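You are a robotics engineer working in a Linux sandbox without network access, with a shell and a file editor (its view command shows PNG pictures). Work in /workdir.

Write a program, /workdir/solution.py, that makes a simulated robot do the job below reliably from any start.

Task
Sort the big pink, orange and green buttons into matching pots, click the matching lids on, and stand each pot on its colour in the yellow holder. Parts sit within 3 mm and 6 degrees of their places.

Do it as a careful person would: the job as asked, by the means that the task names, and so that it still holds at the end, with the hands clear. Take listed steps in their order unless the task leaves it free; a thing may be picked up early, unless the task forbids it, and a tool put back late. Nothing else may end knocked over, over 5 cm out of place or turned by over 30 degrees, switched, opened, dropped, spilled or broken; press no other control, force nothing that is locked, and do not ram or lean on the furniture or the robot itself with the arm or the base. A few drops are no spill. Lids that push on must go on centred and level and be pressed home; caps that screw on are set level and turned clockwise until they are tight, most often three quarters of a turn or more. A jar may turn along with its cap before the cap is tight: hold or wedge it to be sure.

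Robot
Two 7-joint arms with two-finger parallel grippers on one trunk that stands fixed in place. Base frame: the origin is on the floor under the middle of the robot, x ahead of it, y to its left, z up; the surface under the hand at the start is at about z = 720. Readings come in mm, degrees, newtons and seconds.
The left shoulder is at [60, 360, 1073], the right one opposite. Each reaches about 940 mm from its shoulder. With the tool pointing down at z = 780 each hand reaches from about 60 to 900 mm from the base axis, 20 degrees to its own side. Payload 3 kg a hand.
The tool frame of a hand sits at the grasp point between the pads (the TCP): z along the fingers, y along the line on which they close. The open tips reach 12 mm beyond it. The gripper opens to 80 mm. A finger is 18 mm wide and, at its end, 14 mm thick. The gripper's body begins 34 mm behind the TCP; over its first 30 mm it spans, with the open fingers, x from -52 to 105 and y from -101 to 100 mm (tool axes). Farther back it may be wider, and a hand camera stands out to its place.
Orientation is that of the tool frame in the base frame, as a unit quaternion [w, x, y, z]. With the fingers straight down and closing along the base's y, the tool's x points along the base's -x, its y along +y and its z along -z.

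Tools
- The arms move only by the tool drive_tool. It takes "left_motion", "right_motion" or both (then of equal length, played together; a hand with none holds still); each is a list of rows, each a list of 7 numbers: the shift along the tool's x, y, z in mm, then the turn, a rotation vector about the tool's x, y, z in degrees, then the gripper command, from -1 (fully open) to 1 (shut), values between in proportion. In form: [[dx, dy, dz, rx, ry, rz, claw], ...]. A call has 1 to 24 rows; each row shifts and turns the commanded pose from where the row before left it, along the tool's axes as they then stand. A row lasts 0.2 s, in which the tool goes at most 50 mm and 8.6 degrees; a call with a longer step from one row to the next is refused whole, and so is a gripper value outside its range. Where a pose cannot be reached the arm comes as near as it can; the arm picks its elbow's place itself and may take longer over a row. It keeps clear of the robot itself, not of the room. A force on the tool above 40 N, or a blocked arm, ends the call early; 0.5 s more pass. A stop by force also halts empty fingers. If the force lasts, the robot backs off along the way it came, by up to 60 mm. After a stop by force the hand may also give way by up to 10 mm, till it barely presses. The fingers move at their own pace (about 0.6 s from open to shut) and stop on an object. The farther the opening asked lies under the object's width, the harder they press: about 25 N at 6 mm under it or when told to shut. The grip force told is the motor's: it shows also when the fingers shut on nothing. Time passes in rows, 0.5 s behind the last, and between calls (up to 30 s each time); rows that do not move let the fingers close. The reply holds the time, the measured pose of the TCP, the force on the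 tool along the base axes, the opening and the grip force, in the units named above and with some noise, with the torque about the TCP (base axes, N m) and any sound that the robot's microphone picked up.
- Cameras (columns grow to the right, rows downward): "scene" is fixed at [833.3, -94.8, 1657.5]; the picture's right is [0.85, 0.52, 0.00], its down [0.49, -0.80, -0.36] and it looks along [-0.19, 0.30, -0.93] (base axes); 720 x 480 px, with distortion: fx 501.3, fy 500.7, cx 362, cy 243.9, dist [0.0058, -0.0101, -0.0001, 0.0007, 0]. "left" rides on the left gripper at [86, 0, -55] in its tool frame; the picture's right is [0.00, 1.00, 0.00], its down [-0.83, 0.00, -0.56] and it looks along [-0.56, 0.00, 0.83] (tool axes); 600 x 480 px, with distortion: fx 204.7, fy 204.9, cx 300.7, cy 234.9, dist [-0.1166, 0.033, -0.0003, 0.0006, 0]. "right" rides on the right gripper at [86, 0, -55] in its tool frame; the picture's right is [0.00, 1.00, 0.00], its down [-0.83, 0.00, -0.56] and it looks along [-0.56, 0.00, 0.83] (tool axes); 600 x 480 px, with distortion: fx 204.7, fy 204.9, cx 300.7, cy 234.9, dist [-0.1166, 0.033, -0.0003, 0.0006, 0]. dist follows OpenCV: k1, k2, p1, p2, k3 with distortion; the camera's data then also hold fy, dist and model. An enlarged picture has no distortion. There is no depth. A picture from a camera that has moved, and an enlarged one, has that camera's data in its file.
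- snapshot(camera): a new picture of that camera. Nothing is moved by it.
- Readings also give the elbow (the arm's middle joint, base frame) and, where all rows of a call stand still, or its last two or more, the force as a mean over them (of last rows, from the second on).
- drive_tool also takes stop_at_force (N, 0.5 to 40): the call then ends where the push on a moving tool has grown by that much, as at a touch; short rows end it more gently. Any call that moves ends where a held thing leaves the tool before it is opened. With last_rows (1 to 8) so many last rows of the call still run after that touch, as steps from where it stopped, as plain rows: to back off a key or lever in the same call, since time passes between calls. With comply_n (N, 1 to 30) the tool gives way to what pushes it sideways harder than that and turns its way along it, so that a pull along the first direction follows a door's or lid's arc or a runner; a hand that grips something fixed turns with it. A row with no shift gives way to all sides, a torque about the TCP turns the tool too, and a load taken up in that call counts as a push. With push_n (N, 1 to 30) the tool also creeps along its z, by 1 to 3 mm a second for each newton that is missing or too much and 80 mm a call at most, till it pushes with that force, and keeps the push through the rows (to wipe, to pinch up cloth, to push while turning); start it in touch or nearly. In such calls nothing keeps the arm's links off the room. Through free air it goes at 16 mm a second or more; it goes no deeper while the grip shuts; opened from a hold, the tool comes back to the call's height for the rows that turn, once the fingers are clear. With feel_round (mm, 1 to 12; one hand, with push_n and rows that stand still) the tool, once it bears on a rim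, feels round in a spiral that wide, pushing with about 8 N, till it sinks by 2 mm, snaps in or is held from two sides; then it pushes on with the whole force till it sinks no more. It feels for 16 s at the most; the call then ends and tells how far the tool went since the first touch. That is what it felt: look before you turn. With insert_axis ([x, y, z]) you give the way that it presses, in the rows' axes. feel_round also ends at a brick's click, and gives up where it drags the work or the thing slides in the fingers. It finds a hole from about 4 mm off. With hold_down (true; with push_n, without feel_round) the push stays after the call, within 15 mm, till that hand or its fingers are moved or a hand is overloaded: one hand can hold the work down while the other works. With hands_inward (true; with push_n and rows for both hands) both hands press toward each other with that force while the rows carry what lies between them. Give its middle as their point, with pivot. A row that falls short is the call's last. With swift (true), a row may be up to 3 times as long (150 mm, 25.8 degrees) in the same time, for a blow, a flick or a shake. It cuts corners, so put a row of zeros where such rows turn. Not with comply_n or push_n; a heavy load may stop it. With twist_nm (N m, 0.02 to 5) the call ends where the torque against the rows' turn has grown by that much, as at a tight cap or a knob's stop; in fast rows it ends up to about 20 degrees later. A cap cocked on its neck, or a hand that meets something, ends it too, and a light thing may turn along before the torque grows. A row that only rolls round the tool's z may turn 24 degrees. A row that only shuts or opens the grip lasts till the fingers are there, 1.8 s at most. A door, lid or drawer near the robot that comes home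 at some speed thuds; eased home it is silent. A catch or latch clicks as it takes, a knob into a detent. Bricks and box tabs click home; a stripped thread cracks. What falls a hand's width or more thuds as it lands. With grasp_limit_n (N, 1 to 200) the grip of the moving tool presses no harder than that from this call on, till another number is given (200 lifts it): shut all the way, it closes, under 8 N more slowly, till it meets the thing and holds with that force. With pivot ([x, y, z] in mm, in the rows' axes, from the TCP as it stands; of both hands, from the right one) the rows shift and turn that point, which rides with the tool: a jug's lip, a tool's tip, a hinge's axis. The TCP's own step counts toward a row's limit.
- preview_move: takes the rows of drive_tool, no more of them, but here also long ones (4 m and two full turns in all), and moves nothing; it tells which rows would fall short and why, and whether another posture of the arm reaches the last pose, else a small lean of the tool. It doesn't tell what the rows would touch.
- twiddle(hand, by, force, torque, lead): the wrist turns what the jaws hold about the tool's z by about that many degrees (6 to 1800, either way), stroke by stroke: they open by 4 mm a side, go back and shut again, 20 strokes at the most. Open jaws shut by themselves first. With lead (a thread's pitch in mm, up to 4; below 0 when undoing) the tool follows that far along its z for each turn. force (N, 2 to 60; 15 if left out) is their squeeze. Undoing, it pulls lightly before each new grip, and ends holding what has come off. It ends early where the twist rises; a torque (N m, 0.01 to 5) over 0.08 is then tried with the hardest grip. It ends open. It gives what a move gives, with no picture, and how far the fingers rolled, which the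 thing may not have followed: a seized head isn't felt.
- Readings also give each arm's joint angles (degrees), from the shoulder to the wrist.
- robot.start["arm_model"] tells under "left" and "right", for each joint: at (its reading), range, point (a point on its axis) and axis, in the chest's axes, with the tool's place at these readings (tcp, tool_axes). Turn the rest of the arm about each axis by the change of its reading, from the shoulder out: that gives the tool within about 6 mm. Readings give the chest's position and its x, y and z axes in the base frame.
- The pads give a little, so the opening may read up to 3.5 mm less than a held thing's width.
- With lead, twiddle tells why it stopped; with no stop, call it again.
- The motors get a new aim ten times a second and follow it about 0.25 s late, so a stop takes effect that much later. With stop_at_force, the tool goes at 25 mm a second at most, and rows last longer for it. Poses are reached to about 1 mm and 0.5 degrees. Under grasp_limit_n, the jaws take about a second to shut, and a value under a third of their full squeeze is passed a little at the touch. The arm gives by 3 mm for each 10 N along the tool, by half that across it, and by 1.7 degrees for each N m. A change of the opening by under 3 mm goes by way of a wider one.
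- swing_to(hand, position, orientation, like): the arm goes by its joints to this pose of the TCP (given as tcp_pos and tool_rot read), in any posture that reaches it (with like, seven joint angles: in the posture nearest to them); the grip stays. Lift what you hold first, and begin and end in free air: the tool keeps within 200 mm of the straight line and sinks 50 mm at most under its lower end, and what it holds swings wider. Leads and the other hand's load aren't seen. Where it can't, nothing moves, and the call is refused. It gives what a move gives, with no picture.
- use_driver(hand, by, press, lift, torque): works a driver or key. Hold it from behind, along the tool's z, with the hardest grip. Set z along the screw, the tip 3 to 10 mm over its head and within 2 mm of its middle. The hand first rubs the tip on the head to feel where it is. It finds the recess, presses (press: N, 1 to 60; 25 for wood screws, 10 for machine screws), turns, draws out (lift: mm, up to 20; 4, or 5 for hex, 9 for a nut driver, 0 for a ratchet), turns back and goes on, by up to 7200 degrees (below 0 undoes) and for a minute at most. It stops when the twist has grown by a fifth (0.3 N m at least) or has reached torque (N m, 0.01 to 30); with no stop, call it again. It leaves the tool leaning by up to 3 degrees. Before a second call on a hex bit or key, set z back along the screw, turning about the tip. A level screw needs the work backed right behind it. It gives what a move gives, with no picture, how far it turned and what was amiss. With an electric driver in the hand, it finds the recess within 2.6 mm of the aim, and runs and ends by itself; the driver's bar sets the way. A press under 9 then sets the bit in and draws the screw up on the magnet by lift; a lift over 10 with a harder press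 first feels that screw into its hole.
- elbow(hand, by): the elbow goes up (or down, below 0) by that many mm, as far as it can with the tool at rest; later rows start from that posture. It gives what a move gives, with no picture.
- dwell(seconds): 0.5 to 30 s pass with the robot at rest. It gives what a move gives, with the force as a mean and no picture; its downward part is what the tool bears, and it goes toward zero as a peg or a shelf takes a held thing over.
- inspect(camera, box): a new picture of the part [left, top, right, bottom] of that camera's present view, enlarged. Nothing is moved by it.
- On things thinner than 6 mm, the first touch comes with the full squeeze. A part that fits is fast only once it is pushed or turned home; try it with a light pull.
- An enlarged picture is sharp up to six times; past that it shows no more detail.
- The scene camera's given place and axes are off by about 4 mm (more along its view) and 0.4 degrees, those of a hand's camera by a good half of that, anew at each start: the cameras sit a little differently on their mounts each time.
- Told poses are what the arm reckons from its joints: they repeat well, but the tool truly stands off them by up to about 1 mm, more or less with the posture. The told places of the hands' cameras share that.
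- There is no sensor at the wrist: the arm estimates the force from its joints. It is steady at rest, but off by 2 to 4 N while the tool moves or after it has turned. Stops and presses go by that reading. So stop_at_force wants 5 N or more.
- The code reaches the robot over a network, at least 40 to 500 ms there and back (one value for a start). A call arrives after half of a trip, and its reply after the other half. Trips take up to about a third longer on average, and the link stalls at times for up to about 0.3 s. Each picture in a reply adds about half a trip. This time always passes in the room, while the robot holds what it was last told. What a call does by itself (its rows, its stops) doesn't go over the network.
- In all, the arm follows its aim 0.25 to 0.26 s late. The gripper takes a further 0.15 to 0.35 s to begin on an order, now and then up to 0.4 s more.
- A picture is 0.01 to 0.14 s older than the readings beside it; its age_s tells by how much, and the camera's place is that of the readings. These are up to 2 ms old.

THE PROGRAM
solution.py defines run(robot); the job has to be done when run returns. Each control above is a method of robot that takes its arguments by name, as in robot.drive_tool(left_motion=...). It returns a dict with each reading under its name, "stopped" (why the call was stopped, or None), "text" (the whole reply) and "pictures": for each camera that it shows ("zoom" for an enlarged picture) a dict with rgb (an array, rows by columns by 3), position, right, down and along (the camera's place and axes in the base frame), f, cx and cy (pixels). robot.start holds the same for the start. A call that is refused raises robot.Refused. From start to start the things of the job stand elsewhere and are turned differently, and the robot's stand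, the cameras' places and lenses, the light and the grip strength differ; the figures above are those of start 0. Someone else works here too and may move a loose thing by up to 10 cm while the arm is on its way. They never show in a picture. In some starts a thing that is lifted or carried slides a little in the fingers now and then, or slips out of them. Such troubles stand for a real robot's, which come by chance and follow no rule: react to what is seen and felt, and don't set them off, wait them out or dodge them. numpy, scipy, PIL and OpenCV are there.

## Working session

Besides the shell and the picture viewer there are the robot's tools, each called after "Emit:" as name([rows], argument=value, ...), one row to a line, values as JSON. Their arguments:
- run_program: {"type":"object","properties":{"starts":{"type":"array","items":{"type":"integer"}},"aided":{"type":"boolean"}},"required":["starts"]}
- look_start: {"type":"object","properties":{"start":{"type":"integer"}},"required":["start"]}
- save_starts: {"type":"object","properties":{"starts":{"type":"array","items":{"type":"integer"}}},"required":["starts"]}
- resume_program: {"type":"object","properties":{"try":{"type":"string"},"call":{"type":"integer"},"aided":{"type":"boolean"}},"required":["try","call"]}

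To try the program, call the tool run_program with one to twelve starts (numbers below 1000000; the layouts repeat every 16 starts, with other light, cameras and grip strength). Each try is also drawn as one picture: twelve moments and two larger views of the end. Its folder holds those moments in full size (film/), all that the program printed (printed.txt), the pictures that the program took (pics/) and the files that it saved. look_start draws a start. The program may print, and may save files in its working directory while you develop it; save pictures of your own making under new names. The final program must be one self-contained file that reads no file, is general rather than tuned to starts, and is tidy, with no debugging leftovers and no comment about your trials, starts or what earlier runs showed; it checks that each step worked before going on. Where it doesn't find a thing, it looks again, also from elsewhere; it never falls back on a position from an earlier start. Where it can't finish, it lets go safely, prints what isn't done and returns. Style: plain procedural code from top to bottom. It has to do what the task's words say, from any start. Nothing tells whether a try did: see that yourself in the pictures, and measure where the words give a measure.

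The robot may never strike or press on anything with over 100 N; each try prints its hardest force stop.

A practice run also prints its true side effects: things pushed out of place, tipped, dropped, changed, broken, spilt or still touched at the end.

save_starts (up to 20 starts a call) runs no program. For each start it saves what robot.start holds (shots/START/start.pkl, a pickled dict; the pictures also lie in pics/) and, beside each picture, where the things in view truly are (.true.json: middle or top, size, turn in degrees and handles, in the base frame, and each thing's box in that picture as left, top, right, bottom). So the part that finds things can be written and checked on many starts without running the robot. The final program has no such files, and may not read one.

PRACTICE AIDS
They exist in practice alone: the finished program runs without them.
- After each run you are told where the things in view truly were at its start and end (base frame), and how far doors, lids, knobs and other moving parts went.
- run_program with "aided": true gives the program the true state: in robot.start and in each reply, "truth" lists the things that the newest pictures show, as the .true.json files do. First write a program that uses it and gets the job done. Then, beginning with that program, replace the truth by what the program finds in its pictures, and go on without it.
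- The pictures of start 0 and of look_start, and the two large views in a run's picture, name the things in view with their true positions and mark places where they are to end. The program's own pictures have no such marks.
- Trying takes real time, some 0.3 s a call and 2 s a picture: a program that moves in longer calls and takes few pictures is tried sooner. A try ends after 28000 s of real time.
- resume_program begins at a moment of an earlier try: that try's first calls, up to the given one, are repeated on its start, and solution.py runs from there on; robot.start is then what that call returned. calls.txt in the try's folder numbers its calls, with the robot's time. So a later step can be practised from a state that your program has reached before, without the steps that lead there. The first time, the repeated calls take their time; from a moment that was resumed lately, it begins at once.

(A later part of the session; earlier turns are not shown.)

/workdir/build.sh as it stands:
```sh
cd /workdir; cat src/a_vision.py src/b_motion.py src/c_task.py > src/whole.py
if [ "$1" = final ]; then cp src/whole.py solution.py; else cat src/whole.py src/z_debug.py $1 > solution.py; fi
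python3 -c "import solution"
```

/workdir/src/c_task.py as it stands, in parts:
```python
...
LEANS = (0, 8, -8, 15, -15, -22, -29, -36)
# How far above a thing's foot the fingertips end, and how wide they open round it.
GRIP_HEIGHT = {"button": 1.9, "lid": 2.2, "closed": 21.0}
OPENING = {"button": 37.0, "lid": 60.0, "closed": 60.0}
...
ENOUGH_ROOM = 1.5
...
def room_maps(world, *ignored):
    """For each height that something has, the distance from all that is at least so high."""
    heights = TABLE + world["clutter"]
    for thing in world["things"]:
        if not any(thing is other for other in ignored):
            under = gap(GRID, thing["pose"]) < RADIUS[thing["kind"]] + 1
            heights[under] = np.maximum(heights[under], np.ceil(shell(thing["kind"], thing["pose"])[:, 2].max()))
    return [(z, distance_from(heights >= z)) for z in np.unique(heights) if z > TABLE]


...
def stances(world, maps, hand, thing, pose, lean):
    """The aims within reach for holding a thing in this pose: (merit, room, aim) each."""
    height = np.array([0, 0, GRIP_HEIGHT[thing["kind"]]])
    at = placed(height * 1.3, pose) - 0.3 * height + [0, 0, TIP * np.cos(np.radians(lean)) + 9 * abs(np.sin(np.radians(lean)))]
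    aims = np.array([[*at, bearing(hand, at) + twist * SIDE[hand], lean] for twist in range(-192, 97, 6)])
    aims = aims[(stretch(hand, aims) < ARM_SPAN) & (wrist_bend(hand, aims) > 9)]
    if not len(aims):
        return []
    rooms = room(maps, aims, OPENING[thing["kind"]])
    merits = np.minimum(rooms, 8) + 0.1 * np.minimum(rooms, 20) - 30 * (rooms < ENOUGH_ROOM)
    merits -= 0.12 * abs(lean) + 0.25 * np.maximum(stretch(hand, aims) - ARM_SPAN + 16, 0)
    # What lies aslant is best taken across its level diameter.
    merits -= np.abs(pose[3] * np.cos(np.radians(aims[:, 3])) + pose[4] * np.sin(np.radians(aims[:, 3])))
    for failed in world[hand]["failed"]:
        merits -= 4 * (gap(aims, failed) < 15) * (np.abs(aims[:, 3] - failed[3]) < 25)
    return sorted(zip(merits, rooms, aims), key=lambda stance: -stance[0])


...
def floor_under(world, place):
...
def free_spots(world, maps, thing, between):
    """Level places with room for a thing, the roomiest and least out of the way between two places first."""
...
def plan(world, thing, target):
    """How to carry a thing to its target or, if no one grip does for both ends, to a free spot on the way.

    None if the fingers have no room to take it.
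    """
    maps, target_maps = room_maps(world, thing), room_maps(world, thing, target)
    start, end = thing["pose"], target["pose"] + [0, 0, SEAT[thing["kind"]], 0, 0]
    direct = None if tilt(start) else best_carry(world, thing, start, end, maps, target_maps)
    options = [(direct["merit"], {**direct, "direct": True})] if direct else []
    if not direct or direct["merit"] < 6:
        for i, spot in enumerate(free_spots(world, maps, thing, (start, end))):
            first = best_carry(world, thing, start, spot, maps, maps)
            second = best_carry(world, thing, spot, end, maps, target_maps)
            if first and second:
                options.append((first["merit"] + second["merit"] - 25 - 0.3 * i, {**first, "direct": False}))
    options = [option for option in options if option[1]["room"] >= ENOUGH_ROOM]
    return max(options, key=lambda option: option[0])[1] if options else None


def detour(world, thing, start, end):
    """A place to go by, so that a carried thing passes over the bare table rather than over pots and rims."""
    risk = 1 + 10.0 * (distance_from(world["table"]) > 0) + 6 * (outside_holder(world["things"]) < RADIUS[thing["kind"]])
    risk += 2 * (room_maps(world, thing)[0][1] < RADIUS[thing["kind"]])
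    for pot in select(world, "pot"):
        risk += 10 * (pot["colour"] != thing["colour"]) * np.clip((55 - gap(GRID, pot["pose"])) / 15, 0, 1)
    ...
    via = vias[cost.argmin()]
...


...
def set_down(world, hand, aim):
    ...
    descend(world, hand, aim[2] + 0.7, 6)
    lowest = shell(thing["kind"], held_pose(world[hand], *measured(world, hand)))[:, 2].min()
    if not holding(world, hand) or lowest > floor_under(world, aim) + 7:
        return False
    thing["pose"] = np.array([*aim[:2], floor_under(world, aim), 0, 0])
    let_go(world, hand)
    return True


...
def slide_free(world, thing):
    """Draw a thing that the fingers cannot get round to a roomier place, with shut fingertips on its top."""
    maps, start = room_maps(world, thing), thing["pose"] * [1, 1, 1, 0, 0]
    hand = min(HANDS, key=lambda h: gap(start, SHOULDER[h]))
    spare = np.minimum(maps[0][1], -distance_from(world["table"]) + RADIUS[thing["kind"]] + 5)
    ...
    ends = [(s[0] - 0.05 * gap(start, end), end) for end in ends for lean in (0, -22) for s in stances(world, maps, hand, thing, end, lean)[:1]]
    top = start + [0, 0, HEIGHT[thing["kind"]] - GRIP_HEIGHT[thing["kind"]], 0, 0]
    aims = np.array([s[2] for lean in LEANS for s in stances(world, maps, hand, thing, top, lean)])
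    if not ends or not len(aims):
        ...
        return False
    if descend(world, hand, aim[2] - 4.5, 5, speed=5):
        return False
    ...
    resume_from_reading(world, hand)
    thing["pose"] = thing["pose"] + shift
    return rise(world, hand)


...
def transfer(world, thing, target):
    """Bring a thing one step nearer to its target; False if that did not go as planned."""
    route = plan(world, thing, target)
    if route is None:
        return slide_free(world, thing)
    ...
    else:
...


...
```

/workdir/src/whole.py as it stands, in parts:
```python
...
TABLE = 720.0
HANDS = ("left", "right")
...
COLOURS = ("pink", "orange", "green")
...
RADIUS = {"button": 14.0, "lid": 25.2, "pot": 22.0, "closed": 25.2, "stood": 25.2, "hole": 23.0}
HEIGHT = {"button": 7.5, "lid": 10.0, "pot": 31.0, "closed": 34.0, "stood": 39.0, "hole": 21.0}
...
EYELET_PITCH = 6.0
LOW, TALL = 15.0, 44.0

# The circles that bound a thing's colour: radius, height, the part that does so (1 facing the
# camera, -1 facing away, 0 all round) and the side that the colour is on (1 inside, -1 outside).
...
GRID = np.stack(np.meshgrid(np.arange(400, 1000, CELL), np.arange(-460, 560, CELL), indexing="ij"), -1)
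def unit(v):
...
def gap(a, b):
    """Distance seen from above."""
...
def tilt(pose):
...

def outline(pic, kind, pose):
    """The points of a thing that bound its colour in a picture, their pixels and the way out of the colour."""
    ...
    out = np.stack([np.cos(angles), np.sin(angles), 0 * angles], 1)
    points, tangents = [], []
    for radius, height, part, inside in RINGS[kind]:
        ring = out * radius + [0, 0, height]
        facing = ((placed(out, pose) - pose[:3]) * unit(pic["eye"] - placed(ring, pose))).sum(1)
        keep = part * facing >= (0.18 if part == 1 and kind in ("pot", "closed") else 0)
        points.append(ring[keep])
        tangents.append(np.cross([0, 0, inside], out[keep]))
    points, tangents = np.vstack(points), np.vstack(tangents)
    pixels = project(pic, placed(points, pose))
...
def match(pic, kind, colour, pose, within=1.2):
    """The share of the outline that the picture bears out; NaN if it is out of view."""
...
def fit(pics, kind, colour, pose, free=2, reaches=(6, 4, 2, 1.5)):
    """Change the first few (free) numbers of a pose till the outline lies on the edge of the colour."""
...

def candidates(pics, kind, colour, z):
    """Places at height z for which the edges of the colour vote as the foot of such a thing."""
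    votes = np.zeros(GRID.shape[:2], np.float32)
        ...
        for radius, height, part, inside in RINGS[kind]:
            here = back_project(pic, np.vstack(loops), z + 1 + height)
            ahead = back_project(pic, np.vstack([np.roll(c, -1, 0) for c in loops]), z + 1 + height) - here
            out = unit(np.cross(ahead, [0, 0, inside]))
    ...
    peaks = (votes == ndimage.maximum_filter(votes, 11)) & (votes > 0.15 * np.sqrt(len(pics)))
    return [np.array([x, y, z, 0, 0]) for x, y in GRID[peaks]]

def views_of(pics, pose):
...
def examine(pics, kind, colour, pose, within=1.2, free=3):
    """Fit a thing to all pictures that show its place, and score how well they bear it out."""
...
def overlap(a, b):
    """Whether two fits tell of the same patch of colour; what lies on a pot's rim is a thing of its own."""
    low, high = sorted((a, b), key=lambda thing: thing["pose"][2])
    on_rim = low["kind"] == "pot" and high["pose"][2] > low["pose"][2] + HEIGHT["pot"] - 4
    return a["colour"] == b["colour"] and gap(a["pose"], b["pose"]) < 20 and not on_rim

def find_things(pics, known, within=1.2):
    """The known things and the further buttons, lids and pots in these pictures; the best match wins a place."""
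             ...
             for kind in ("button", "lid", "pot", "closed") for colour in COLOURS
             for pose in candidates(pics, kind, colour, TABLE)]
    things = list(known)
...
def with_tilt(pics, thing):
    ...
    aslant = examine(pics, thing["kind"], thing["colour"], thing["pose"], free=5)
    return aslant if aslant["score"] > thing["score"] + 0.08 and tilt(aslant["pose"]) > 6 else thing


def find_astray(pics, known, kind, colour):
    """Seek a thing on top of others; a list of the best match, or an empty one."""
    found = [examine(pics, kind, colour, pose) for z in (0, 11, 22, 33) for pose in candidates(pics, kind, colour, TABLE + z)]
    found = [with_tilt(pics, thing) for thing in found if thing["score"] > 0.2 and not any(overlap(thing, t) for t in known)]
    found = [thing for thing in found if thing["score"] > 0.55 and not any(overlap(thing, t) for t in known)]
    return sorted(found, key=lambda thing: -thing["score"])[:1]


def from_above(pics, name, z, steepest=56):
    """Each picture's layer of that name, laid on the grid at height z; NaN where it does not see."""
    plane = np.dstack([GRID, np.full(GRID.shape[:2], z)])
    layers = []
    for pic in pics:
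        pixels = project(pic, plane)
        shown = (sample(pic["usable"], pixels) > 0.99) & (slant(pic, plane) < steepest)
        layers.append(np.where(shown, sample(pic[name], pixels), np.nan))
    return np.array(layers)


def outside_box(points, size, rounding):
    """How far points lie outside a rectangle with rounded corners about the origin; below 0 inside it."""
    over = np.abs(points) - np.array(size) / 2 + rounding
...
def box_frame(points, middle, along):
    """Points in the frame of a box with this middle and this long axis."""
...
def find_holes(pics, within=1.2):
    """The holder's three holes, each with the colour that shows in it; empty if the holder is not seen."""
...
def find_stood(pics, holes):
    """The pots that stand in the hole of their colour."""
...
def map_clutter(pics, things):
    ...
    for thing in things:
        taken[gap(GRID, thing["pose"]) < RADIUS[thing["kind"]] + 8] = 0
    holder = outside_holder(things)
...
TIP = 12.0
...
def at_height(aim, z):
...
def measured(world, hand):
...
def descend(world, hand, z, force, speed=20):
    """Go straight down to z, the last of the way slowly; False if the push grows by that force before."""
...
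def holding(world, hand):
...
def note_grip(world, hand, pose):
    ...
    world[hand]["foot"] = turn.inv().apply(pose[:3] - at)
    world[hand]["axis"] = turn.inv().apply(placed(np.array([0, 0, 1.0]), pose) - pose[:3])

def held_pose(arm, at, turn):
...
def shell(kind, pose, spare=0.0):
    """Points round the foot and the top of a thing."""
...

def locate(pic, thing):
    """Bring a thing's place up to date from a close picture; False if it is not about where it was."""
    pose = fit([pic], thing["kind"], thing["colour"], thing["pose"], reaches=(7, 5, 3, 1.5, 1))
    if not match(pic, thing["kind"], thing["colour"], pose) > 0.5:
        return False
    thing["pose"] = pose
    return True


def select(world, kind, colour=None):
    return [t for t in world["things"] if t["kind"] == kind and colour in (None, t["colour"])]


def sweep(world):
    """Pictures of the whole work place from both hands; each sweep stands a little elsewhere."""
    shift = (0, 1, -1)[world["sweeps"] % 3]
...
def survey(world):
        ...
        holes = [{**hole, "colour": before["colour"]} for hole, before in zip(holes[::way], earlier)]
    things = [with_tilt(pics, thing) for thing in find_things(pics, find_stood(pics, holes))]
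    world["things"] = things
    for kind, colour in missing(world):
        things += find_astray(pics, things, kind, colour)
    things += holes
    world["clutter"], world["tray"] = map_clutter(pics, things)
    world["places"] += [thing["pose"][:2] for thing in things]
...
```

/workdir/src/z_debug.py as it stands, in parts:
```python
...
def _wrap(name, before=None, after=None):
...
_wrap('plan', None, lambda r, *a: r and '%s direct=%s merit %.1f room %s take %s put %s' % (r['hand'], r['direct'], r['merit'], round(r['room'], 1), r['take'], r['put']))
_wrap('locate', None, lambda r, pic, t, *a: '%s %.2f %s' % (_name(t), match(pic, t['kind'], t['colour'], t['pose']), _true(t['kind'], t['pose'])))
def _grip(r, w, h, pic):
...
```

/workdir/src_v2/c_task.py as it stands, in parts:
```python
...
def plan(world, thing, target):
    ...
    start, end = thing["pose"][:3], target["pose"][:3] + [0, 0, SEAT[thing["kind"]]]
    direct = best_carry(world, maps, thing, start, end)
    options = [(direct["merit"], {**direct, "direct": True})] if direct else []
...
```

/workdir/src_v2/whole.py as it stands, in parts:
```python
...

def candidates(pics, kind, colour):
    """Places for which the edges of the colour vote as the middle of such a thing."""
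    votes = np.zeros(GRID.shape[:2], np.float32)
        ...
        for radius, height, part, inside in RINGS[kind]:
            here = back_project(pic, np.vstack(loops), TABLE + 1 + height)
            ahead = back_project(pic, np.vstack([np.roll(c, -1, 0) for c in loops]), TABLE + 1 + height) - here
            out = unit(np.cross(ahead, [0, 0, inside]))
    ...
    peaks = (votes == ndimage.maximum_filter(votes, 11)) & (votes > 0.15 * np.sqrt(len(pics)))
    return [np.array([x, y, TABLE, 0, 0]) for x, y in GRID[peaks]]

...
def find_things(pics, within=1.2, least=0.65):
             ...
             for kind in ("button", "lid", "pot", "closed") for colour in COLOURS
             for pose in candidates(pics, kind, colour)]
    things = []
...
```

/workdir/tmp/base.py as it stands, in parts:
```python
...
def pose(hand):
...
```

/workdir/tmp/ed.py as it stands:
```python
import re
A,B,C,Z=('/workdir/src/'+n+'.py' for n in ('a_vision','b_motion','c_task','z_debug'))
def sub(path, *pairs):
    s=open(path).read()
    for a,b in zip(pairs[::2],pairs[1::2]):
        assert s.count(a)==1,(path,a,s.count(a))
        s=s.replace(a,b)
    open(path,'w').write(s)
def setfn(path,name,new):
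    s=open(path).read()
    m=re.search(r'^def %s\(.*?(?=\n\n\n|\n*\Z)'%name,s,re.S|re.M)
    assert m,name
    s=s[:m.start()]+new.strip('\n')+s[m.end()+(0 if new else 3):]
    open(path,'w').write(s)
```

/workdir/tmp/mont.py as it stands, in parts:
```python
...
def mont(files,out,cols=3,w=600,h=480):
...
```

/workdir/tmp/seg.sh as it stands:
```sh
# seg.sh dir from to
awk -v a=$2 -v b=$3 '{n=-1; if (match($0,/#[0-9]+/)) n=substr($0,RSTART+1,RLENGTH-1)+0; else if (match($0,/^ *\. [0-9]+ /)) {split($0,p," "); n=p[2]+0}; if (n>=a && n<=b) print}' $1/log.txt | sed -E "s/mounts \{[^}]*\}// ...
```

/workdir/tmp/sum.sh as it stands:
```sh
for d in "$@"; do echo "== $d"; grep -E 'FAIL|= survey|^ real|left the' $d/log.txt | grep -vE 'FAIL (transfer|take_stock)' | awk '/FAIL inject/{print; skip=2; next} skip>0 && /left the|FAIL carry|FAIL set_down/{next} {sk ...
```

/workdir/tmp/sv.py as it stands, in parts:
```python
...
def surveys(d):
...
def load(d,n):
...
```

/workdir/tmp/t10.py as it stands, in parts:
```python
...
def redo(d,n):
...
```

```bash
cd /workdir/tmp && python3 - <<'E'
from ed import *
sub(A,'''        facing = ((placed(out, pose) - pose[:3]) * unit(pic["eye"] - placed(ring, pose))).sum(1)
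        keep = part * facing >= (0.18 if part == 1 and kind in ("pot", "closed") else 0)
        points.append(ring[keep])
        tangents.append(np.cross([0, 0, inside], out[keep]))
''','''        above = 1 if eye[2] > height else -1
        keep = above * part * (out * unit(eye - ring)).sum(1) >= (0.18 if part == 1 and kind in ("pot", "closed") else 0)
        points.append(ring[keep])
        tangents.append(np.cross([0, 0, above * inside], out[keep]))
''','''    points, tangents = [], []
''','''    eye, points, tangents = (pic["eye"] - pose[:3]) @ axes_of(pose), [], []
''',
'def candidates(pics, kind, colour, z):\n    """Places at height z for which','def candidates(pics, kind, colour):\n    """Places on the table for which',
'np.vstack(loops), z + 1','np.vstack(loops), TABLE + 1','loops]), z + 1','loops]), TABLE + 1','[x, y, z, 0, 0]','[x, y, TABLE, 0, 0]','candidates(pics, kind, colour, TABLE)]','candidates(pics, kind, colour)]')
setfn(A,'placed','''
def axes_of(pose):
    """A pose is the middle of a thing's foot and its tilt about x and y."""
    return Rotation.from_rotvec([pose[3], pose[4], 0], degrees=True).as_matrix()


def placed(local, pose):
    return local @ axes_of(pose).T + pose[:3]
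''')
setfn(A,'find_astray','')
sub(A,'''def outside_box(''','''def find_astray(pics, known, kind, colour):
    """Seek a thing, at any height and tilt, where its colour is not accounted for; a list of it, or an empty one."""
    levels = TABLE + np.arange(4, 60, 4)
    shares = np.array([(layers > 0.3).sum(0) / np.maximum((layers >= 0).sum(0), 3)
                       for layers in (from_above(pics, colour, z) for z in levels)]) ** 2
    for thing in known:
        if thing["colour"] == colour:
            below = levels < thing["pose"][2] + HEIGHT[thing["kind"]] + RADIUS[thing["kind"]] * (thing["kind"] != "pot")
            shares[below] *= gap(GRID, thing["pose"]) > RADIUS[thing["kind"]] + 3
    shares = ndimage.gaussian_filter(shares, RADIUS[kind] / np.array([8, 4, 4]), mode="constant")
    level, *cell = np.unravel_index(shares.argmax(), shares.shape)
    middle = np.array([*GRID[tuple(cell)], levels[level]])
    tilts = [(0, 0)] + [(by * np.cos(a), by * np.sin(a)) for by in (30, 58, 85) for a in np.radians(range(0, 360, 30))]
    seeds = [np.array([*placed([0, 0, -HEIGHT[kind] / 2], np.array([*middle, *by])), *by]) for by in tilts]
    seeds = [fit(views_of(pics, seed), kind, colour, seed, 3, (10, 8)) for seed in seeds]
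    found = [examine(pics, kind, colour, seed, free=5) for seed in seeds]
    found = [thing for thing in found if thing["score"] > 0.5 and not any(overlap(thing, other) for other in known)]
    return sorted(found, key=lambda thing: -thing["score"])[:1]


def outside_box(''')
sub(A,'    return sorted(found, key=lambda thing: -thing["score"])[:1]','    print(middle, "%.2f" % shares.max(), [round(float(t["score"]), 2) for t in found])\n    return sorted(found, key=lambda thing: -thing["score"])[:1]')
E
cd /workdir && sh build.sh && cat > tmp/t11.py <<'E'
import sys,glob,time,pickle,numpy as np
sys.path[:0]=['/workdir/tmp','/workdir/src']
import whole as V, sv
np.set_printoptions(precision=1,suppress=True,linewidth=250)
CASES=[('011_start35',224,'button','orange',(696,239,734,90)),('011_start35',263,'button','orange',(696,239,734,90)),('011_start34',377,'lid','orange',(836,-211,742,51)),('011_start34',440,'lid','orange',(836,-211,742,51)),
('011_start37',362,'closed','green',(702,-20,743,82)),('011_start37',425,'closed','green',(702,-20,743,82)),('011_start37',455,'closed','green',(702,-20,743,82)),('011_start38',68,'button','green',(706,47,733,61)),('011_start38',171,'button','pink',(651,25,729,24)),('011_start38',331,'button','green',(706,38,724,0)),
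('011_start36',389,'lid','pink',(613,-69,733,18)),('011_start39',492,'closed','pink',(762,104,746,18)),('011_start41',560,'closed','orange',(719,79,742,22)),('011_start32',29,'button','orange',(0,0,0,0))]
for d,n,kind,col,true in CASES[int(sys.argv[1])::2]:
    pics=sv.load('/workdir/runs/'+d,n); holes=V.find_holes(pics); known=V.find_things(pics,V.find_stood(pics,holes))+holes
    t=time.time(); r=V.find_astray(pics,known,kind,col)
    print('   ',d,n,kind,col,'%.0fs'%(time.time()-t),true,[(V.placed([0,0,V.HEIGHT[kind]/2],t['pose'])-true[:3],t['pose'][3:],'%.2f'%t['score']) for t in r],flush=True)
E
export OMP_NUM_THREADS=1; (python3 tmp/t11.py 0 > tmp/o1.txt & python3 tmp/t11.py 1 > tmp/o2.txt; wait); cat tmp/o1.txt tmp/o2.txt | cut -c1-170
```

```text
[696. 240. 736.] 0.57 [0.67, 0.64, 0.68, 0.97, 0.97, 0.65, 0.65, 0.65, 0.98, 0.97, 0.97, 0.97, 0.97, 0.97, 0.96, 0.98, 0.98, 0.98, 0.79, 0.78]
    011_start35 224 button orange 7s (696, 239, 734, 90) [(array([-0.3,  0.6, -0. ]), array([-10.2, -88.5]), '0.98')]
[ 834. -210.  748.] 0.43 [0.7, 0.7, 0.71, 0.7, 0.7, 0.72, 0.7, 0.71]
    011_start34 377 lid orange 7s (836, -211, 742, 51) [(array([-1.1,  0.1, -1. ]), array([119.9,  41.6]), '0.72')]
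[704. -24. 752.] 0.47 [0.69, 0.68, 0.68, 0.69, 0.68]
    011_start37 362 closed green 8s (702, -20, 743, 82) [(array([ 0.5, -0.9,  0.6]), array([85.3, -4.6]), '0.69')]
[704. -24. 752.] 0.48 [0.69, 0.69, 0.69, 0.69]
    011_start37 455 closed green 7s (702, -20, 743, 82) [(array([ 0.6, -0.8,  0.6]), array([84.5, -4.7]), '0.69')]
[652.  24. 732.] 0.63 [0.79, 0.79, 0.8, 0.79, 0.8, 0.8, 0.79, 0.79, 0.8, 0.79, 0.8, 0.79, 0.8, 0.8, 0.81, 0.65, 0.79, 0.79, 0.78, 0.79, 0.76, 0.64, 0.64, 0.67, 0.56, 0.66
    011_start38 171 button pink 9s (651, 25, 729, 24) [(array([ 0.9, -0.6, -1.3]), array([-18.7,  12.7]), '0.81')]
[612. -66. 740.] 0.60 [0.68, 0.68, 0.68, 0.68, 0.66, 0.67, 0.68, 0.69, 0.68, 0.68, 0.69, 0.69, 0.69, 0.63, 0.64, 0.69, 0.7, 0.67, 0.54]
    011_start36 389 lid pink 7s (613, -69, 733, 18) [(array([-1.9,  1.6, -0.9]), array([-20.3,  -1.1]), '0.70')]
[718.  78. 748.] 0.82 [0.89, 0.89, 0.89, 0.89, 0.89, 0.89, 0.89, 0.89, 0.88, 0.51, 0.6, 0.5, 0.55]
    011_start41 560 closed orange 7s (719, 79, 742, 22) [(array([-0.8, -0.2,  1.2]), array([22.9,  1.2]), '0.89')]
[696. 240. 736.] 0.57 [0.51, 0.51, 0.51, 0.51, 0.5, 0.51, 0.51, 0.52, 0.51, 0.52, 0.53, 0.53, 0.91, 0.91, 0.87, 0.86, 0.93, 0.93, 0.93, 0.92, 0.86, 0.93, 0.93, 0.87, 0.93
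    011_start35 263 button orange 7s (696, 239, 734, 90) [(array([-0.5,  0.5, -0.2]), array([ -9.6, -89.2]), '0.93')]
[ 834. -210.  748.] 0.43 [0.76, 0.76, 0.74, 0.76, 0.76, 0.76, 0.76, 0.74, 0.75]
    011_start34 440 lid orange 7s (836, -211, 742, 51) [(array([-1. ,  0.4,  0.9]), array([-48. , -16.2]), '0.76')]
[704. -24. 752.] 0.47 [0.73, 0.67, 0.67, 0.53, 0.59, 0.58, 0.72]
    011_start37 425 closed green 7s (702, -20, 743, 82) [(array([ 0.7, -1.2,  0.5]), array([83.8, -4.9]), '0.73')]
[708.  46. 736.] 0.47 [0.83, 0.83, 0.83, 0.83, 0.83, 0.66, 0.61, 0.83, 0.83, 0.83, 0.83, 0.83, 0.83, 0.83, 0.83, 0.83, 0.83, 0.79, 0.78, 0.82, 0.82, 0.83, 0.66, 0.83, 0.8
    011_start38 68 button green 8s (706, 47, 733, 61) [(array([ 1. , -1.4,  0.6]), array([59.6, -1.3]), '0.83')]
[708.  38. 732.] 0.51 [0.57, 0.58, 0.58, 0.58, 0.53, 0.63, 0.61, 0.59, 0.64, 0.53, 0.55, 0.57, 0.56, 0.58, 0.53, 0.6, 0.57, 0.55]
    011_start38 331 button green 7s (706, 38, 724, 0) [(array([ 1.8, -1.5, -0.3]), array([ 4.2, -1. ]), '0.64')]
[762. 104. 748.] 0.83 [0.99, 0.98, 0.92, 0.57, 0.99, 0.99, 0.99, 0.99, 0.99, 0.99, 0.51, 0.51, 0.61, 0.56, 0.51, 0.99, 0.51, 0.53]
    011_start39 492 closed pink 7s (762, 104, 746, 18) [(array([ 0.4, -0.4,  1. ]), array([  0.1, -18. ]), '0.99')]
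[792. 190. 752.] 0.30 [0.51, 0.51, 0.52]
    011_start32 29 button orange 7s (0, 0, 0, 0) [(array([789. , 185.6, 744.4]), array([ 26.3, -18.1]), '0.52')]
```

```bash
cd /workdir/tmp && python3 - <<'E'
from ed import *
setfn(A,'find_astray','''
def find_astray(pics, known, kind, colour):
    """Seek a thing, at any height and tilt, where its colour is not accounted for; a list of it, or an empty one."""
    levels = TABLE + np.arange(4, 60, 4)
    shares = np.array([(layers > 0.3).sum(0) / np.maximum((layers >= 0).sum(0), 3)
                       for layers in (from_above(pics, colour, z) for z in levels)]) ** 2
    for thing in known:
        if thing["colour"] == colour:
            below = levels < thing["pose"][2] + HEIGHT[thing["kind"]] + RADIUS[thing["kind"]] * (thing["kind"] != "pot")
            shares[below] *= gap(GRID, thing["pose"]) > RADIUS[thing["kind"]] + 3
    shares = ndimage.gaussian_filter(shares, RADIUS[kind] / np.array([8, 4, 4]), mode="constant")
    level, *cell = np.unravel_index(shares.argmax(), shares.shape)
    found = []
    for by in [(0, 0)] + [(t * np.cos(a), t * np.sin(a)) for t in (30, 58, 85) for a in np.radians(range(0, 360, 30))]:
        pose = np.array([*GRID[tuple(cell)], levels[level], *by])
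        pose[:3] = placed([0, 0, -HEIGHT[kind] / 2], pose)
        thing = examine(pics, kind, colour, fit(views_of(pics, pose), kind, colour, pose, 3, (10, 8)), free=5)
        thing["pose"][3:] *= tilt(thing["pose"]) > LEVEL
        if thing["score"] > 0.6 and tilt(thing["pose"]) < 95 and not any(overlap(thing, other) for other in known):
            found.append(thing)
    return sorted(found, key=lambda thing: -thing["score"])[:1]
''')
sub(A,'tilt(aslant["pose"]) > 6','tilt(aslant["pose"]) > LEVEL','LOW, TALL = 15.0, 44.0\n','LOW, TALL = 15.0, 44.0\nLEVEL = 7.0\n')
setfn(B,'locate','''
def locate(pic, thing):
    """Bring a thing's place up to date from a close picture; False if it is not about where it was.

    Less of its outline need show if it has not moved.
    """
    kind, colour = thing["kind"], thing["colour"]
    poses = [fit([pic], kind, colour, thing["pose"], reaches=reaches) for reaches in ((7, 5, 3, 1.5, 1), (2.5, 1.5, 1))]
    scores = np.nan_to_num([match(pic, kind, colour, pose) for pose in poses])
    pose = poses[scores.argmax()]
    if scores.max() < (0.3 if gap(pose, thing["pose"]) < 2 and kind in ("button", "lid") else 0.5):
        return False
    thing["pose"] = pose
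    return True
''')
sub(B,'turn.inv().apply(placed(np.array([0, 0, 1.0]), pose) - pose[:3])','turn.inv().apply(axes_of(pose)[:, 2])')
sub(C,'''    height = np.array([0, 0, GRIP_HEIGHT[thing["kind"]]])
    at = placed(height * 1.3, pose) - 0.3 * height + [0, 0, TIP * np.cos(np.radians(lean)) + 9 * abs(np.sin(np.radians(lean)))]
''','''    at = placed([0, 0, WAIST[thing["kind"]]], pose)
    at[2] -= WAIST[thing["kind"]] - GRIP_HEIGHT[thing["kind"]] + 4 * np.sin(np.radians(tilt(pose)))
    at[2] += TIP * np.cos(np.radians(lean)) + 9 * abs(np.sin(np.radians(lean)))
''','''# How far above a thing's foot the fingertips end, and how wide they open round it.
''','''# How far above a thing's foot it is gripped and the fingertips end, and how wide they open round it.
WAIST = {"button": 3.8, "lid": 5.0, "closed": 29.0}
''','''    # What lies aslant is best taken across its level diameter.
    merits -= np.abs(pose[3] * np.cos(np.radians(aims[:, 3])) + pose[4] * np.sin(np.radians(aims[:, 3])))
''','','direct = None if tilt(start) else best_carry','direct = best_carry',
'    route = plan(world, thing, target)\n','    route = plan_righting(world, thing) if tilt(thing["pose"]) else plan(world, thing, target)\n',
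'def detour(','''def plan_righting(world, thing):
    """How to take a thing that lies aslant across its level diameter and set it down so that it falls level."""
    maps, pose, leans = room_maps(world, thing), thing["pose"], range(-48, 37, 12)
    spots, options = free_spots(world, maps, thing, (pose, pose)), []
    for hand in HANDS:
        takes = [s for lean in leans for s in stances(world, maps, hand, thing, pose, lean) if s[1] >= ENOUGH_ROOM]
        puts = [(s[0] - 0.3 * i, s[2]) for i, spot in enumerate(spots) for lean in leans
                for s in stances(world, maps, hand, thing, spot, lean)[:3]]
        for (merit, _, take), (put_merit, put) in itertools.product(takes, puts):
            across, along = box_frame(pose[3:], 0, [np.cos(np.radians(take[3])), np.sin(np.radians(take[3]))])
            left = abs(along + take[4] - put[4])
            merit += put_merit - abs(across) - 0.15 * left - max(left - 35, 0) - 0.01 * abs(take[3] - put[3])
            if abs(across) < 15:
                options.append({"merit": merit, "hand": hand, "take": take, "put": put, "direct": False})
    return max(options, key=lambda option: option["merit"], default=None)


def detour(''',
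'''    maps, start = room_maps(world, thing), thing["pose"] * [1, 1, 1, 0, 0]
''','''    maps, points = room_maps(world, thing), shell(thing["kind"], thing["pose"])
    start = np.array([*points.mean(0)[:2], points[:, 2].min(), 0, 0])
''','''    top = start + [0, 0, HEIGHT[thing["kind"]] - GRIP_HEIGHT[thing["kind"]], 0, 0]
''','''    top = at_height(start, points[:, 2].max() - GRIP_HEIGHT[thing["kind"]])
''','if descend(world, hand, aim[2] - 4.5, 5, speed=5):','if descend(world, hand, aim[2] - 0.6 * np.ptp(points[:, 2]), 5, speed=5):',
'    thing["pose"] = thing["pose"] + shift\n','    thing["pose"] = start + shift\n',
'''    thing["pose"] = np.array([*aim[:2], floor_under(world, aim), 0, 0])
''','''    thing["pose"] = np.array([*pose[:2], floor_under(world, aim), 0, 0])
''','''    lowest = shell(thing["kind"], held_pose(world[hand], *measured(world, hand)))[:, 2].min()
    if not holding(world, hand) or lowest > floor_under(world, aim) + 7:''','''    pose = held_pose(world[hand], *measured(world, hand))
    if not holding(world, hand) or shell(thing["kind"], pose)[:, 2].min() > floor_under(world, aim) + 7:''')
sub(Z,"_wrap('locate'","_wrap('plan_righting', None, lambda r, *a: 'FAIL? %s' % r)\n_wrap('locate'")
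E
cd /workdir && sh build.sh && cat > tmp/t12.py <<'E'
from t10 import *
CASES=[('011_start35',224),('011_start34',377),('011_start37',362),('011_start38',171),('011_start39',492),('011_start41',560)]
for d,n in CASES[int(sys.argv[1])::2]:
    w,pics=redo('/workdir/runs/'+d,n)
    for t in w['things']:
        if V.tilt(t['pose']): print('  ',t['colour'],t['kind'],t['pose'],V.plan_righting(w,t),flush=True)
w,pics=redo('/workdir/runs/011_start3'+'23'[int(sys.argv[1])],29)
known=[t for t in w['things'] if t['kind']!='hole']
for k in ('button','lid','closed'):
    for c in V.COLOURS: print(k,c,V.find_astray(pics,known,k,c),end='; ')
E
export OMP_NUM_THREADS=1; cd tmp; (python3 t12.py 0 > o1.txt & python3 t12.py 1 > o2.txt; wait); cat o1.txt o2.txt | sed 's/array//g; s/np.float64//; s/  */ /g' | cut -c1-600
```

```text
/workdir/runs/011_start35 224 16s [('button', 'orange')] {'pink': 3, 'green': 3, 'orange': 2}
/workdir/runs/011_start37 362 16s [] {'orange': 3, 'green': 3, 'pink': 3}
 green closed [703.4 -4. 742.3 85.3 -4.6] {'merit': (-41.78770805488312), 'hand': 'right', 'take': ([701.8, -32.8, 747.2, 93. , -24. ]), 'put': ([616. , -14. , 755.7, 133.9, -48. ]), 'direct': False}
/workdir/runs/011_start39 492 15s [] {'pink': 3, 'green': 3, 'orange': 3}
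 pink closed [767.6 103.7 730.8 0.1 -18. ] {'merit': (4.197182386025307), 'hand': 'left', 'take': ([758.7, 103.6, 762.8, -38.2, 12. ]), 'put': ([ 732. , -4. , 753. , -208.4, 0. ]), 'direct': False}
/workdir/runs/011_start32 29 7s [] {}
button pink []; button orange []; button green []; lid pink []; lid orange []; lid green []; closed pink []; closed orange []; closed green []; /workdir/runs/011_start34 377 14s [] {'pink': 3, 'orange': 3, 'green': 3}
 orange lid [ 836.3 -214.4 738.2 -50.2 -17.1] {'merit': (-5.141831152429912), 'hand': 'right', 'take': ([ 835. , -210.6, 747.2, -79.1, 0. ]), 'put': ([ 704. , -172. , 737.2, -79.7, -36. ]), 'direct': False}
/workdir/runs/011_start38 171 25s [('button', 'pink'), ('button', 'green')] {'pink': 2}
/workdir/runs/011_start41 560 14s [] {'green': 3, 'pink': 3, 'orange': 3}
 orange closed [717.8 85.4 727.5 22.9 1.2] {'merit': (9.536117382533318), 'hand': 'right', 'take': ([718.4, 74.1, 758.3, 105.4, 12. ]), 'put': ([634. , 44. , 753. , 215.1, 0. ]), 'direct': False}
/workdir/runs/011_start33 29 9s [] {}
button pink []; button orange []; button green []; lid pink []; lid orange []; lid green []; closed pink []; closed orange []; closed green []; 
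```

```bash
cd /workdir/tmp && python3 - <<'E'
from ed import *
setfn(A,'find_astray','''
def stray_patches(pics, known, colour, radius):
    """The two places in space where the pictures most agree on a colour that no known thing accounts for."""
    levels = TABLE + np.arange(4, 60, 4)
    shares = np.array([(layers > 0.3).sum(0) / np.maximum((layers >= 0).sum(0), 3)
                       for layers in (from_above(pics, colour, z) for z in levels)]) ** 2
    for thing in known:
        if thing["colour"] == colour:
            top = thing["pose"][2] + HEIGHT[thing["kind"]] + 15 * (thing["kind"] not in ("pot", "hole"))
            shares[levels < top] *= gap(GRID, thing["pose"]) > RADIUS[thing["kind"]] + 3
    shares = ndimage.gaussian_filter(shares, radius / np.array([8, 4, 4]), mode="constant")
    peaks = sorted(np.argwhere((shares == ndimage.maximum_filter(shares, 15)) & (shares > 0.1)), key=lambda p: -shares[tuple(p)])
    return [np.array([*GRID[row, column], levels[level]]) for level, row, column in peaks[:2]]


def find_astray(pics, known, kind, colour):
    """Seek a thing at any height and tilt; a list of the best match, or an empty one."""
    tilts = [(0, 0)] + [(by * np.cos(a), by * np.sin(a)) for by in (30, 58, 85) for a in np.radians(range(0, 360, 30))]
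    found = []
    for middle, by in itertools.product(stray_patches(pics, known, colour, RADIUS[kind]), tilts):
        pose = np.array([*middle, *by])
        pose[:3] = placed([0, 0, -HEIGHT[kind] / 2], pose)
        thing = examine(pics, kind, colour, fit(views_of(pics, pose), kind, colour, pose, 3, (10, 8)), free=5)
        thing["pose"][3:] *= tilt(thing["pose"]) > LEVEL
        if thing["score"] > 0.6 and tilt(thing["pose"]) < 95 and not any(overlap(thing, other) for other in known):
            found.append(thing)
    return sorted(found, key=lambda thing: -thing["score"])[:1]
''')
sub(A,'''what lies on a pot's rim is a thing of its own."""''','''what lies in a hole or on a pot's rim is a thing of its own."""''',
'''    on_rim = low["kind"] == "pot" and high["pose"][2] > low["pose"][2] + HEIGHT["pot"] - 4
    return a["colour"] == b["colour"] and gap(a["pose"], b["pose"]) < 20 and not on_rim''',
'''    if "hole" in (a["kind"], b["kind"]) or low["kind"] == "pot" and high["pose"][2] > low["pose"][2] + HEIGHT["pot"] - 4:
        return False
    return a["colour"] == b["colour"] and gap(a["pose"], b["pose"]) < 20''')
sub(B,'''find_things(pics, find_stood(pics, holes))]
''','''find_things(pics, find_stood(pics, holes))] + holes
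''','    things += holes\n','')
E
cd /workdir && sh build.sh && cd tmp && python3 - <<'E'
from t10 import *
w,pics=redo('/workdir/runs/011_start37',362)
t=[t for t in w['things'] if V.tilt(t['pose'])][0]
print([(x['kind'],x['pose'][:2]) for x in w['things']])
maps=V.room_maps(w,t)
for h in V.HANDS:
  for lean in range(-48,37,12):
    print(h,lean,[(round(float(s[1]),1),int(s[2][3])) for s in V.stances(w,maps,h,t,t['pose'],lean) if abs(np.cos(np.radians(s[2][3]+3)))<0.12])
import cv2
im=cv2.imread('/workdir/runs/011_start37/map5.png')
fs=sv.surveys('/workdir/runs/011_start37')[362]
from mont import mont
mont([im,fs[11]],'a.png',2,600,400)
for d,n in (('011_start35',224),('011_start38',171)):
    w,pics=redo('/workdir/runs/'+d,n)
    for t in w['things']:
        if V.tilt(t['pose']): print('  ',t['colour'],t['kind'],t['pose'],V.plan_righting(w,t),flush=True)
E
```

```text
/workdir/runs/011_start37 362 13s [] {'orange': 3, 'green': 3, 'pink': 3}
[('closed', array([ 708.7, -143.1])), ('closed', array([709.1,  37.3])), ('hole', array([806.8,  56.8])), ('hole', array([805. , 124.7])), ('hole', array([803. , 192.5])), ('closed', array([703.4,  -4. ]))]
left -48 []
left -36 []
left -24 []
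left -12 [(-4.6, -97), (-5.0, -91)]
left 0 [(-4.7, -97), (-5.0, -91)]
left 12 [(-4.2, -97), (-5.0, -91)]
left 24 [(-1.5, -91), (-5.0, -97)]
left 36 [(-9.7, -91), (-10.7, -97)]
right -48 []
right -36 [(-20.3, 93)]
right -24 [(1.6, 93), (-3.1, 87), (-4.8, 81)]
right -12 [(-2.8, 93), (-4.9, 81), (-5.0, 87)]
right 0 [(-4.4, 93), (-4.4, 81), (-4.7, 87)]
right 12 [(-4.3, 93), (-4.9, 87), (-5.1, 81)]
right 24 [(-16.4, 81), (-18.4, 87), (-20.9, 93)]
right 36 [(-17.8, 81), (-19.8, 87), (-22.3, 93)]
/workdir/runs/011_start35 224 13s [] {'pink': 3, 'green': 3, 'orange': 2}
   orange button [699.4 239.1 733.9 -10.2 -88.5] {'merit': np.float64(-5.075302512507082), 'hand': 'left', 'take': array([695.6, 239.6, 741.7,  -4.7,  12. ]), 'put': array([620. ,   8. , 736.6, -92.2, -48. ]), 'direct': False}
/workdir/runs/011_start38 171 23s [] {'pink': 2}
   pink button [651.1  23.2 724.3 -18.7  12.7] {'merit': np.float64(5.133030724396473), 'hand': 'right', 'take': array([651.9,  24.4, 738. ,  63. , -12. ]), 'put': array([648. , -76. , 733.9,  73.8,   0. ]), 'direct': False}
   green button [707.   48.9 731.9  59.6  -0.5] None
```

View /workdir/tmp/a.png

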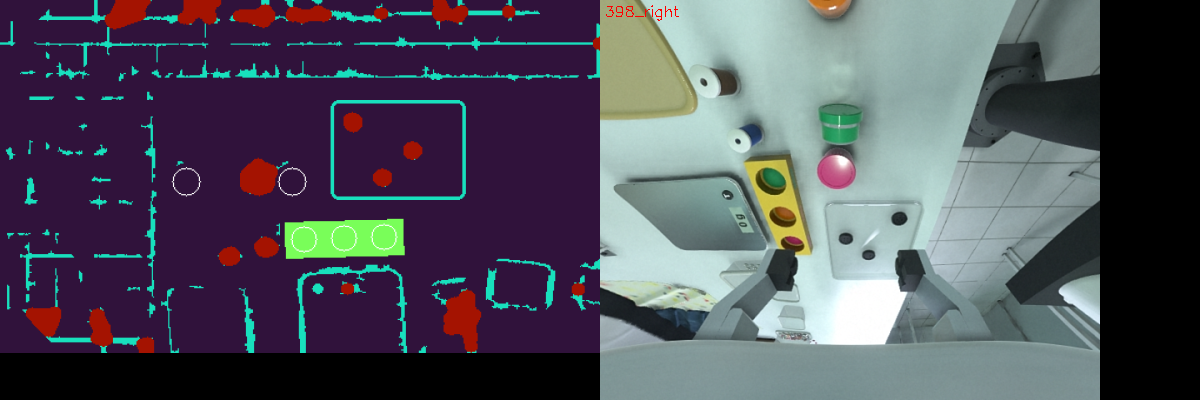

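```bash
cd /workdir/tmp && python3 - <<'E'
from ed import *
sub(A,'def outline(pic','''def footprint(thing, spare):
    """The cells of the grid that a thing covers."""
    half, angle = HEIGHT[thing["kind"]] / 2, np.radians(tilt(thing["pose"]))
    return gap(GRID, placed([0, 0, half], thing["pose"])) < np.hypot(RADIUS[thing["kind"]], half * np.sin(angle)) + spare


def outline(pic''','taken[gap(GRID, thing["pose"]) < RADIUS[thing["kind"]] + 8] = 0','taken[footprint(thing, 8)] = 0',
'*= gap(GRID, thing["pose"]) > RADIUS[thing["kind"]] + 3','*= ~footprint(thing, 3)')
sub(C,'under = gap(GRID, thing["pose"]) < RADIUS[thing["kind"]] + 1','under = footprint(thing, 1)')
E
cd /workdir && sh build.sh && cd tmp && python3 - <<'E'
from t10 import *
for d,n in (('011_start37',362),('011_start37',425),('011_start34',377)):
    w,pics=redo('/workdir/runs/'+d,n)
    for t in w['things']:
        if V.tilt(t['pose']): print('  ',t['colour'],t['kind'],t['pose'],V.plan_righting(w,t),flush=True)
E
cat > /workdir/src/y_res.py <<'E'

# ---- development only: what a resumed run would know
_begin = begin
def begin(robot):
    if not all(h in robot.start.get('pictures', {}) for h in HANDS):
        robot.start['pictures'] = {h: robot.snapshot(camera=h)['pictures'][h] for h in HANDS}
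    robot.start['left_joint angles'], robot.start['right_joint angles'] = [4.6, -27.3, 3.9, 156.6, 2.4, 50.7, 6.6], [21.4, 10.2, 3.9, 120.5, -0.9, 49.5, 25.9]
    w = _begin(robot); w['buttons'] = Counter(dict.fromkeys(COLOURS, 3)); return w
_survey = survey
def survey(w):
    r = _survey(w)
    for c in COLOURS:
        if not select(w, 'pot', c): w['potted'][c] = 3; w['clicked'].add(c)
    return r
E
cd /workdir; sh build.sh src/y_res.py
```

```text
/workdir/runs/011_start37 362 11s [] {'orange': 3, 'green': 3, 'pink': 3}
   green closed [703.4  -4.  742.3  85.3  -4.6] {'merit': np.float64(8.30674378799037), 'hand': 'right', 'take': array([701.8, -32.8, 746.2,  87. ,  12. ]), 'put': array([662. , -36. , 755.7, 106.3, -48. ]), 'direct': False}
/workdir/runs/011_start37 425 10s [] {'orange': 3, 'green': 3, 'pink': 3}
   green closed [703.6  -4.3 741.7  83.8  -4.9] {'merit': np.float64(8.608371078787066), 'hand': 'right', 'take': array([702. , -33.1, 747.4,  87. ,  24. ]), 'put': array([704. ,  -4. , 755.7, 136.9, -48. ]), 'direct': False}
/workdir/runs/011_start34 377 13s [] {'pink': 3, 'orange': 3, 'green': 3}
   orange lid [ 836.3 -214.4  738.2  -50.2  -17.1] {'merit': np.float64(-5.141831152429912), 'hand': 'right', 'take': array([ 835. , -210.6,  747.2,  -79.1,    0. ]), 'put': array([ 704. , -172. ,  737.2,  -79.7,  -36. ]), 'direct': False}
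```

Emit:
resume_program(try="011_start37", call=362, aided=true)

```text
start 37: the program ran to its end; ended at 897 s after 130 calls; force stops 0; side effects: none; picture: runs/012_start37/film.png
truly, at the start (base frame, mm): pot holder middle [804.0, 125.0, 730.0], turned -88.0 degrees; coat button middle [642.0, 444.0, 724.0], turned 41.0 degrees; coat button middle [791.0, 271.0, 724.0], turned 126.0 degrees; coat button middle [785.0, 381.0, 724.0], turned 80.0 degrees; coat button middle [554.0, 171.0, 724.0], turned -106.0 degrees; coat button middle [760.0, -68.0, 724.0], turned 85.0 degrees; coat button middle [586.0, 368.0, 724.0], turned 63.0 degrees; coat button middle [726.0, 426.0, 724.0], turned 108.0 degrees; coat button middle [607.0, 210.0, 728.0], turned -21.0 degrees; coat button middle [699.0, 139.0, 728.0], turned -6.0 degrees; button pot middle [707.0, 37.0, 735.0], turned -173.0 degrees; button pot middle [706.0, -141.0, 735.0], turned -114.0 degrees; button pot middle [677.0, -41.0, 735.0], turned -69.0 degrees; pot lid middle [578.0, -23.0, 725.0], turned -80.0 degrees; pot lid middle [787.0, -138.0, 725.0], turned -91.0 degrees; pot lid middle [618.0, 51.0, 725.0], turned -5.0 degrees
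truly, at the end (base frame, mm): pot holder middle [804.0, 125.0, 730.0], turned -89.0 degrees; coat button middle [807.0, 55.0, 740.0], turned -66.0 degrees; coat button middle [807.0, 128.0, 733.0], turned 74.0 degrees; coat button middle [807.0, 54.0, 733.0], turned 25.0 degrees; button pot middle [802.0, 194.0, 740.0], turned -171.0 degrees; button pot middle [804.0, 127.0, 740.0], turned -123.0 degrees; button pot middle [805.0, 58.0, 740.0], turned -44.0 degrees; pot lid middle [802.0, 194.0, 754.0], turned -80.0 degrees; pot lid middle [804.0, 127.0, 754.0], turned -99.0 degrees; pot lid middle [805.0, 58.0, 754.0], turned 23.0 degrees; sorting tub middle [885.0, 570.0, 740.0], turned -6.0 degrees; coat button middle [654.0, 241.0, 728.0], turned -6.0 degrees; sorting tub lid middle [885.0, 425.0, 723.0], turned -6.0 degrees; shallow button tub middle [652.0, 215.0, 727.0], turned -90.0 degrees; coat button middle [701.0, 190.0, 728.0], turned -5.0 degrees; 11 mm shirt button middle [912.0, 324.0, 724.0], turned -86.0 degrees
Done: all pots are filled, closed and in the holder.
```

```bash
cd /workdir && sh tmp/sum.sh runs/012_start37; grep -n -A22 'plan_righting' runs/012_start37/log.txt | sed -E "s/\{'stop_at_force': ([0-9]+)\}/S\1/; s/the force on the tool changed by as much as was asked.*/force/; s/  */ /g" | cut -c1-170; python3 - <<'E'
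import re,glob,numpy as np
for d in sorted(glob.glob('/workdir/runs/011_start*')):
    log=open(d+'/log.txt').read()
    J=np.array([m.split() for m in re.findall(r' J \[([^]]*)\]',log)],int)
    print(d[-2:],J.min(0),J.max(0),log.count('swing'))
E
```

```text
== runs/012_start37
 = find_astray #31 FAIL? ('button', 'pink') []
 = find_astray #31 FAIL? ('button', 'orange') []
 = find_astray #31 FAIL? ('button', 'green') []
 = find_astray #31 FAIL? ('closed', 'green') [('green closed [703.1 -4.4 742.1 85. -3.2]', (0.63))]
 = survey #31 closed:3 tilted {('pot', (702, -20, 743), 82), ('lid', (701, -34, 745), 82), ('ton', (701, -20, 739), 82), ('ton', (702, -30, 740), 74),
 = plan_righting #31 FAIL? {'merit': (6.54), 'hand': 'right', 'take': array([702. , -33.2, 746.3, 87. , 12. ]), 'put': array([720. , -74. , 755.7, 107
 = survey #128 stood:3 
 real 216.11
17: = plan_righting #31 FAIL? {'merit': np.float64(6.548182698995813), 'hand': 'right', 'take': array([702. , -33.2, 746.3, 87. , 12. ]), 'put': array([720. , -74. , 755.
18- . 32 723.2 left 14 [600.6, 519.8, 919.8] F [1.3, -0.1, -0.4] w 59.6 0.1 J [ -84 42 73 120 -50 57 -124]
19- . 33 727.1 right 15 [701.8, -17.2, 808.2] F [0.5, -1.2, -1.7] w 59.8 0.1 J [ -3 57 37 86 -29 42 -48]
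20- = locate #34 green closed [702. -3.5 742.1 85. -3.2] 0.91 err [-0.6 1.1 0.5] tilt 82
21- . 35 729.1 right 3 [701.0, -32.5, 782.9] F [0.1, -1.6, -1.9] w 59.8 0.1 J [ -4 58 36 87 -30 40 -48]
22- . 36 732.5 right 13 S7 [700.9, -32.4, 746.1] F [0.4, 0.9, -0.4] w 59.8 0.1 J [ -2 62 34 85 -30 38 -49]
23- . 37 734.4 right 1 [701.0, -32.5, 746.0] F [0.6, 0.9, -0.7] w 48.9 29.2 J [ -2 62 34 85 -30 38 -49]
24- = pick #37 
25- . 38 736.2 right 5 [701.0, -33.3, 806.0] F [0.6, -0.3, -1.1] w 48.9 28.4 J [ -4 56 36 88 -28 41 -49]
26- . 39 739.3 right 11 [720.0, -74.4, 807.5] F [-0.5, 2.4, -3.7] w 48.9 29.3 J [ 27 62 11 64 -56 81 -50]
27- = carry #39 
28- . 40 743.3 right 16 S6 [720.2, -74.3, 756.3] F [0.6, -0.4, 0.7] w 48.9 28.7 J [ 28 69 10 60 -56 79 -48]
29- . 41 745.0 right 1 [720.2, -74.3, 756.3] F [0.4, -0.3, 0.9] w 60.1 0.1 J [ 28 69 10 60 -56 79 -48]
30- . 42 746.6 right 4 [719.5, -74.2, 787.4] F [0.8, -1.0, 0.4] w 60.1 0.1 J [ 27 65 12 63 -58 80 -49]
31- = set_down #42 
32- = transfer #42 
33- transfer #42 t=746.6 green closed [716.8 -63.5 720. 0. 0. ] -> green hole [807.1 56.7 720. 0. 0. ]
34- = plan #42 left direct=True merit 16.7 room 21.0 take [716.8 -63.5 754.1 -50.8 8. ] put [807.1 56.7 759.1 -34.1 8. ]
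35- . 43 748.4 right 4 [719.5, -74.3, 817.2] F [-0.4, -0.8, 0.8] w 60.1 0.0 J [ 26 61 13 65 -57 82 -50]
36- . 44 752.0 right 13 [599.6, -520.1, 919.6] F [1.3, -1.5, 1.1] w 60.1 0.1 J [-33 15 16 124 -6 42 -79]
37- . 45 756.3 left 17 [716.7, -71.5, 787.7] F [1.3, 0.9, 0.4] w 59.6 0.1 J [ 9 70 40 64 -43 52 -1]
38- = locate #46 green closed [719.6 -66.8 720. 0. 0. ] 0.98 err [1.6 0.2 0.5] tilt 0
39- . 47 758.1 left 2 [719.3, -66.6, 782.9] F [1.7, 0.0, 1.2] w 59.6 0.0 J [ 8 70 39 64 -43 51 -1]
32 [ -87   15  -12   43  -70   22 -170] [ 23  82  78 130   4  72  17] 0
33 [ -86   14  -15   43  -83   26 -183] [ 29  88  76 125   6  68  29] 0
34 [ -88   14  -14   38  -97   14 -185] [ 44  94  80 124   5  67  92] 0
35 [ -85   14  -11   42  -70   17 -165] [ 34  81  74 138   4  72  12] 0
36 [ -88   14  -10   34  -71   26 -183] [ 27  85  79 130   8  93  79] 0
37 [ -86   14  -14   43  -56   12 -175] [ 32  78  75 131   5  72  98] 0
38 [ -87   14   -9   37  -72   23 -173] [ 30  90  78 126   4  63   7] 0
39 [ -88   14  -11   43  -87   19 -178] [ 26  93  79 124   4  70  66] 0
41 [ -86   14  -14   42  -71   25 -177] [ 33  81  76 124   5  67 104] 0
43 [ -86   14  -13   40  -97   23 -182] [ 29  89  77 124   4  79  18] 0
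```

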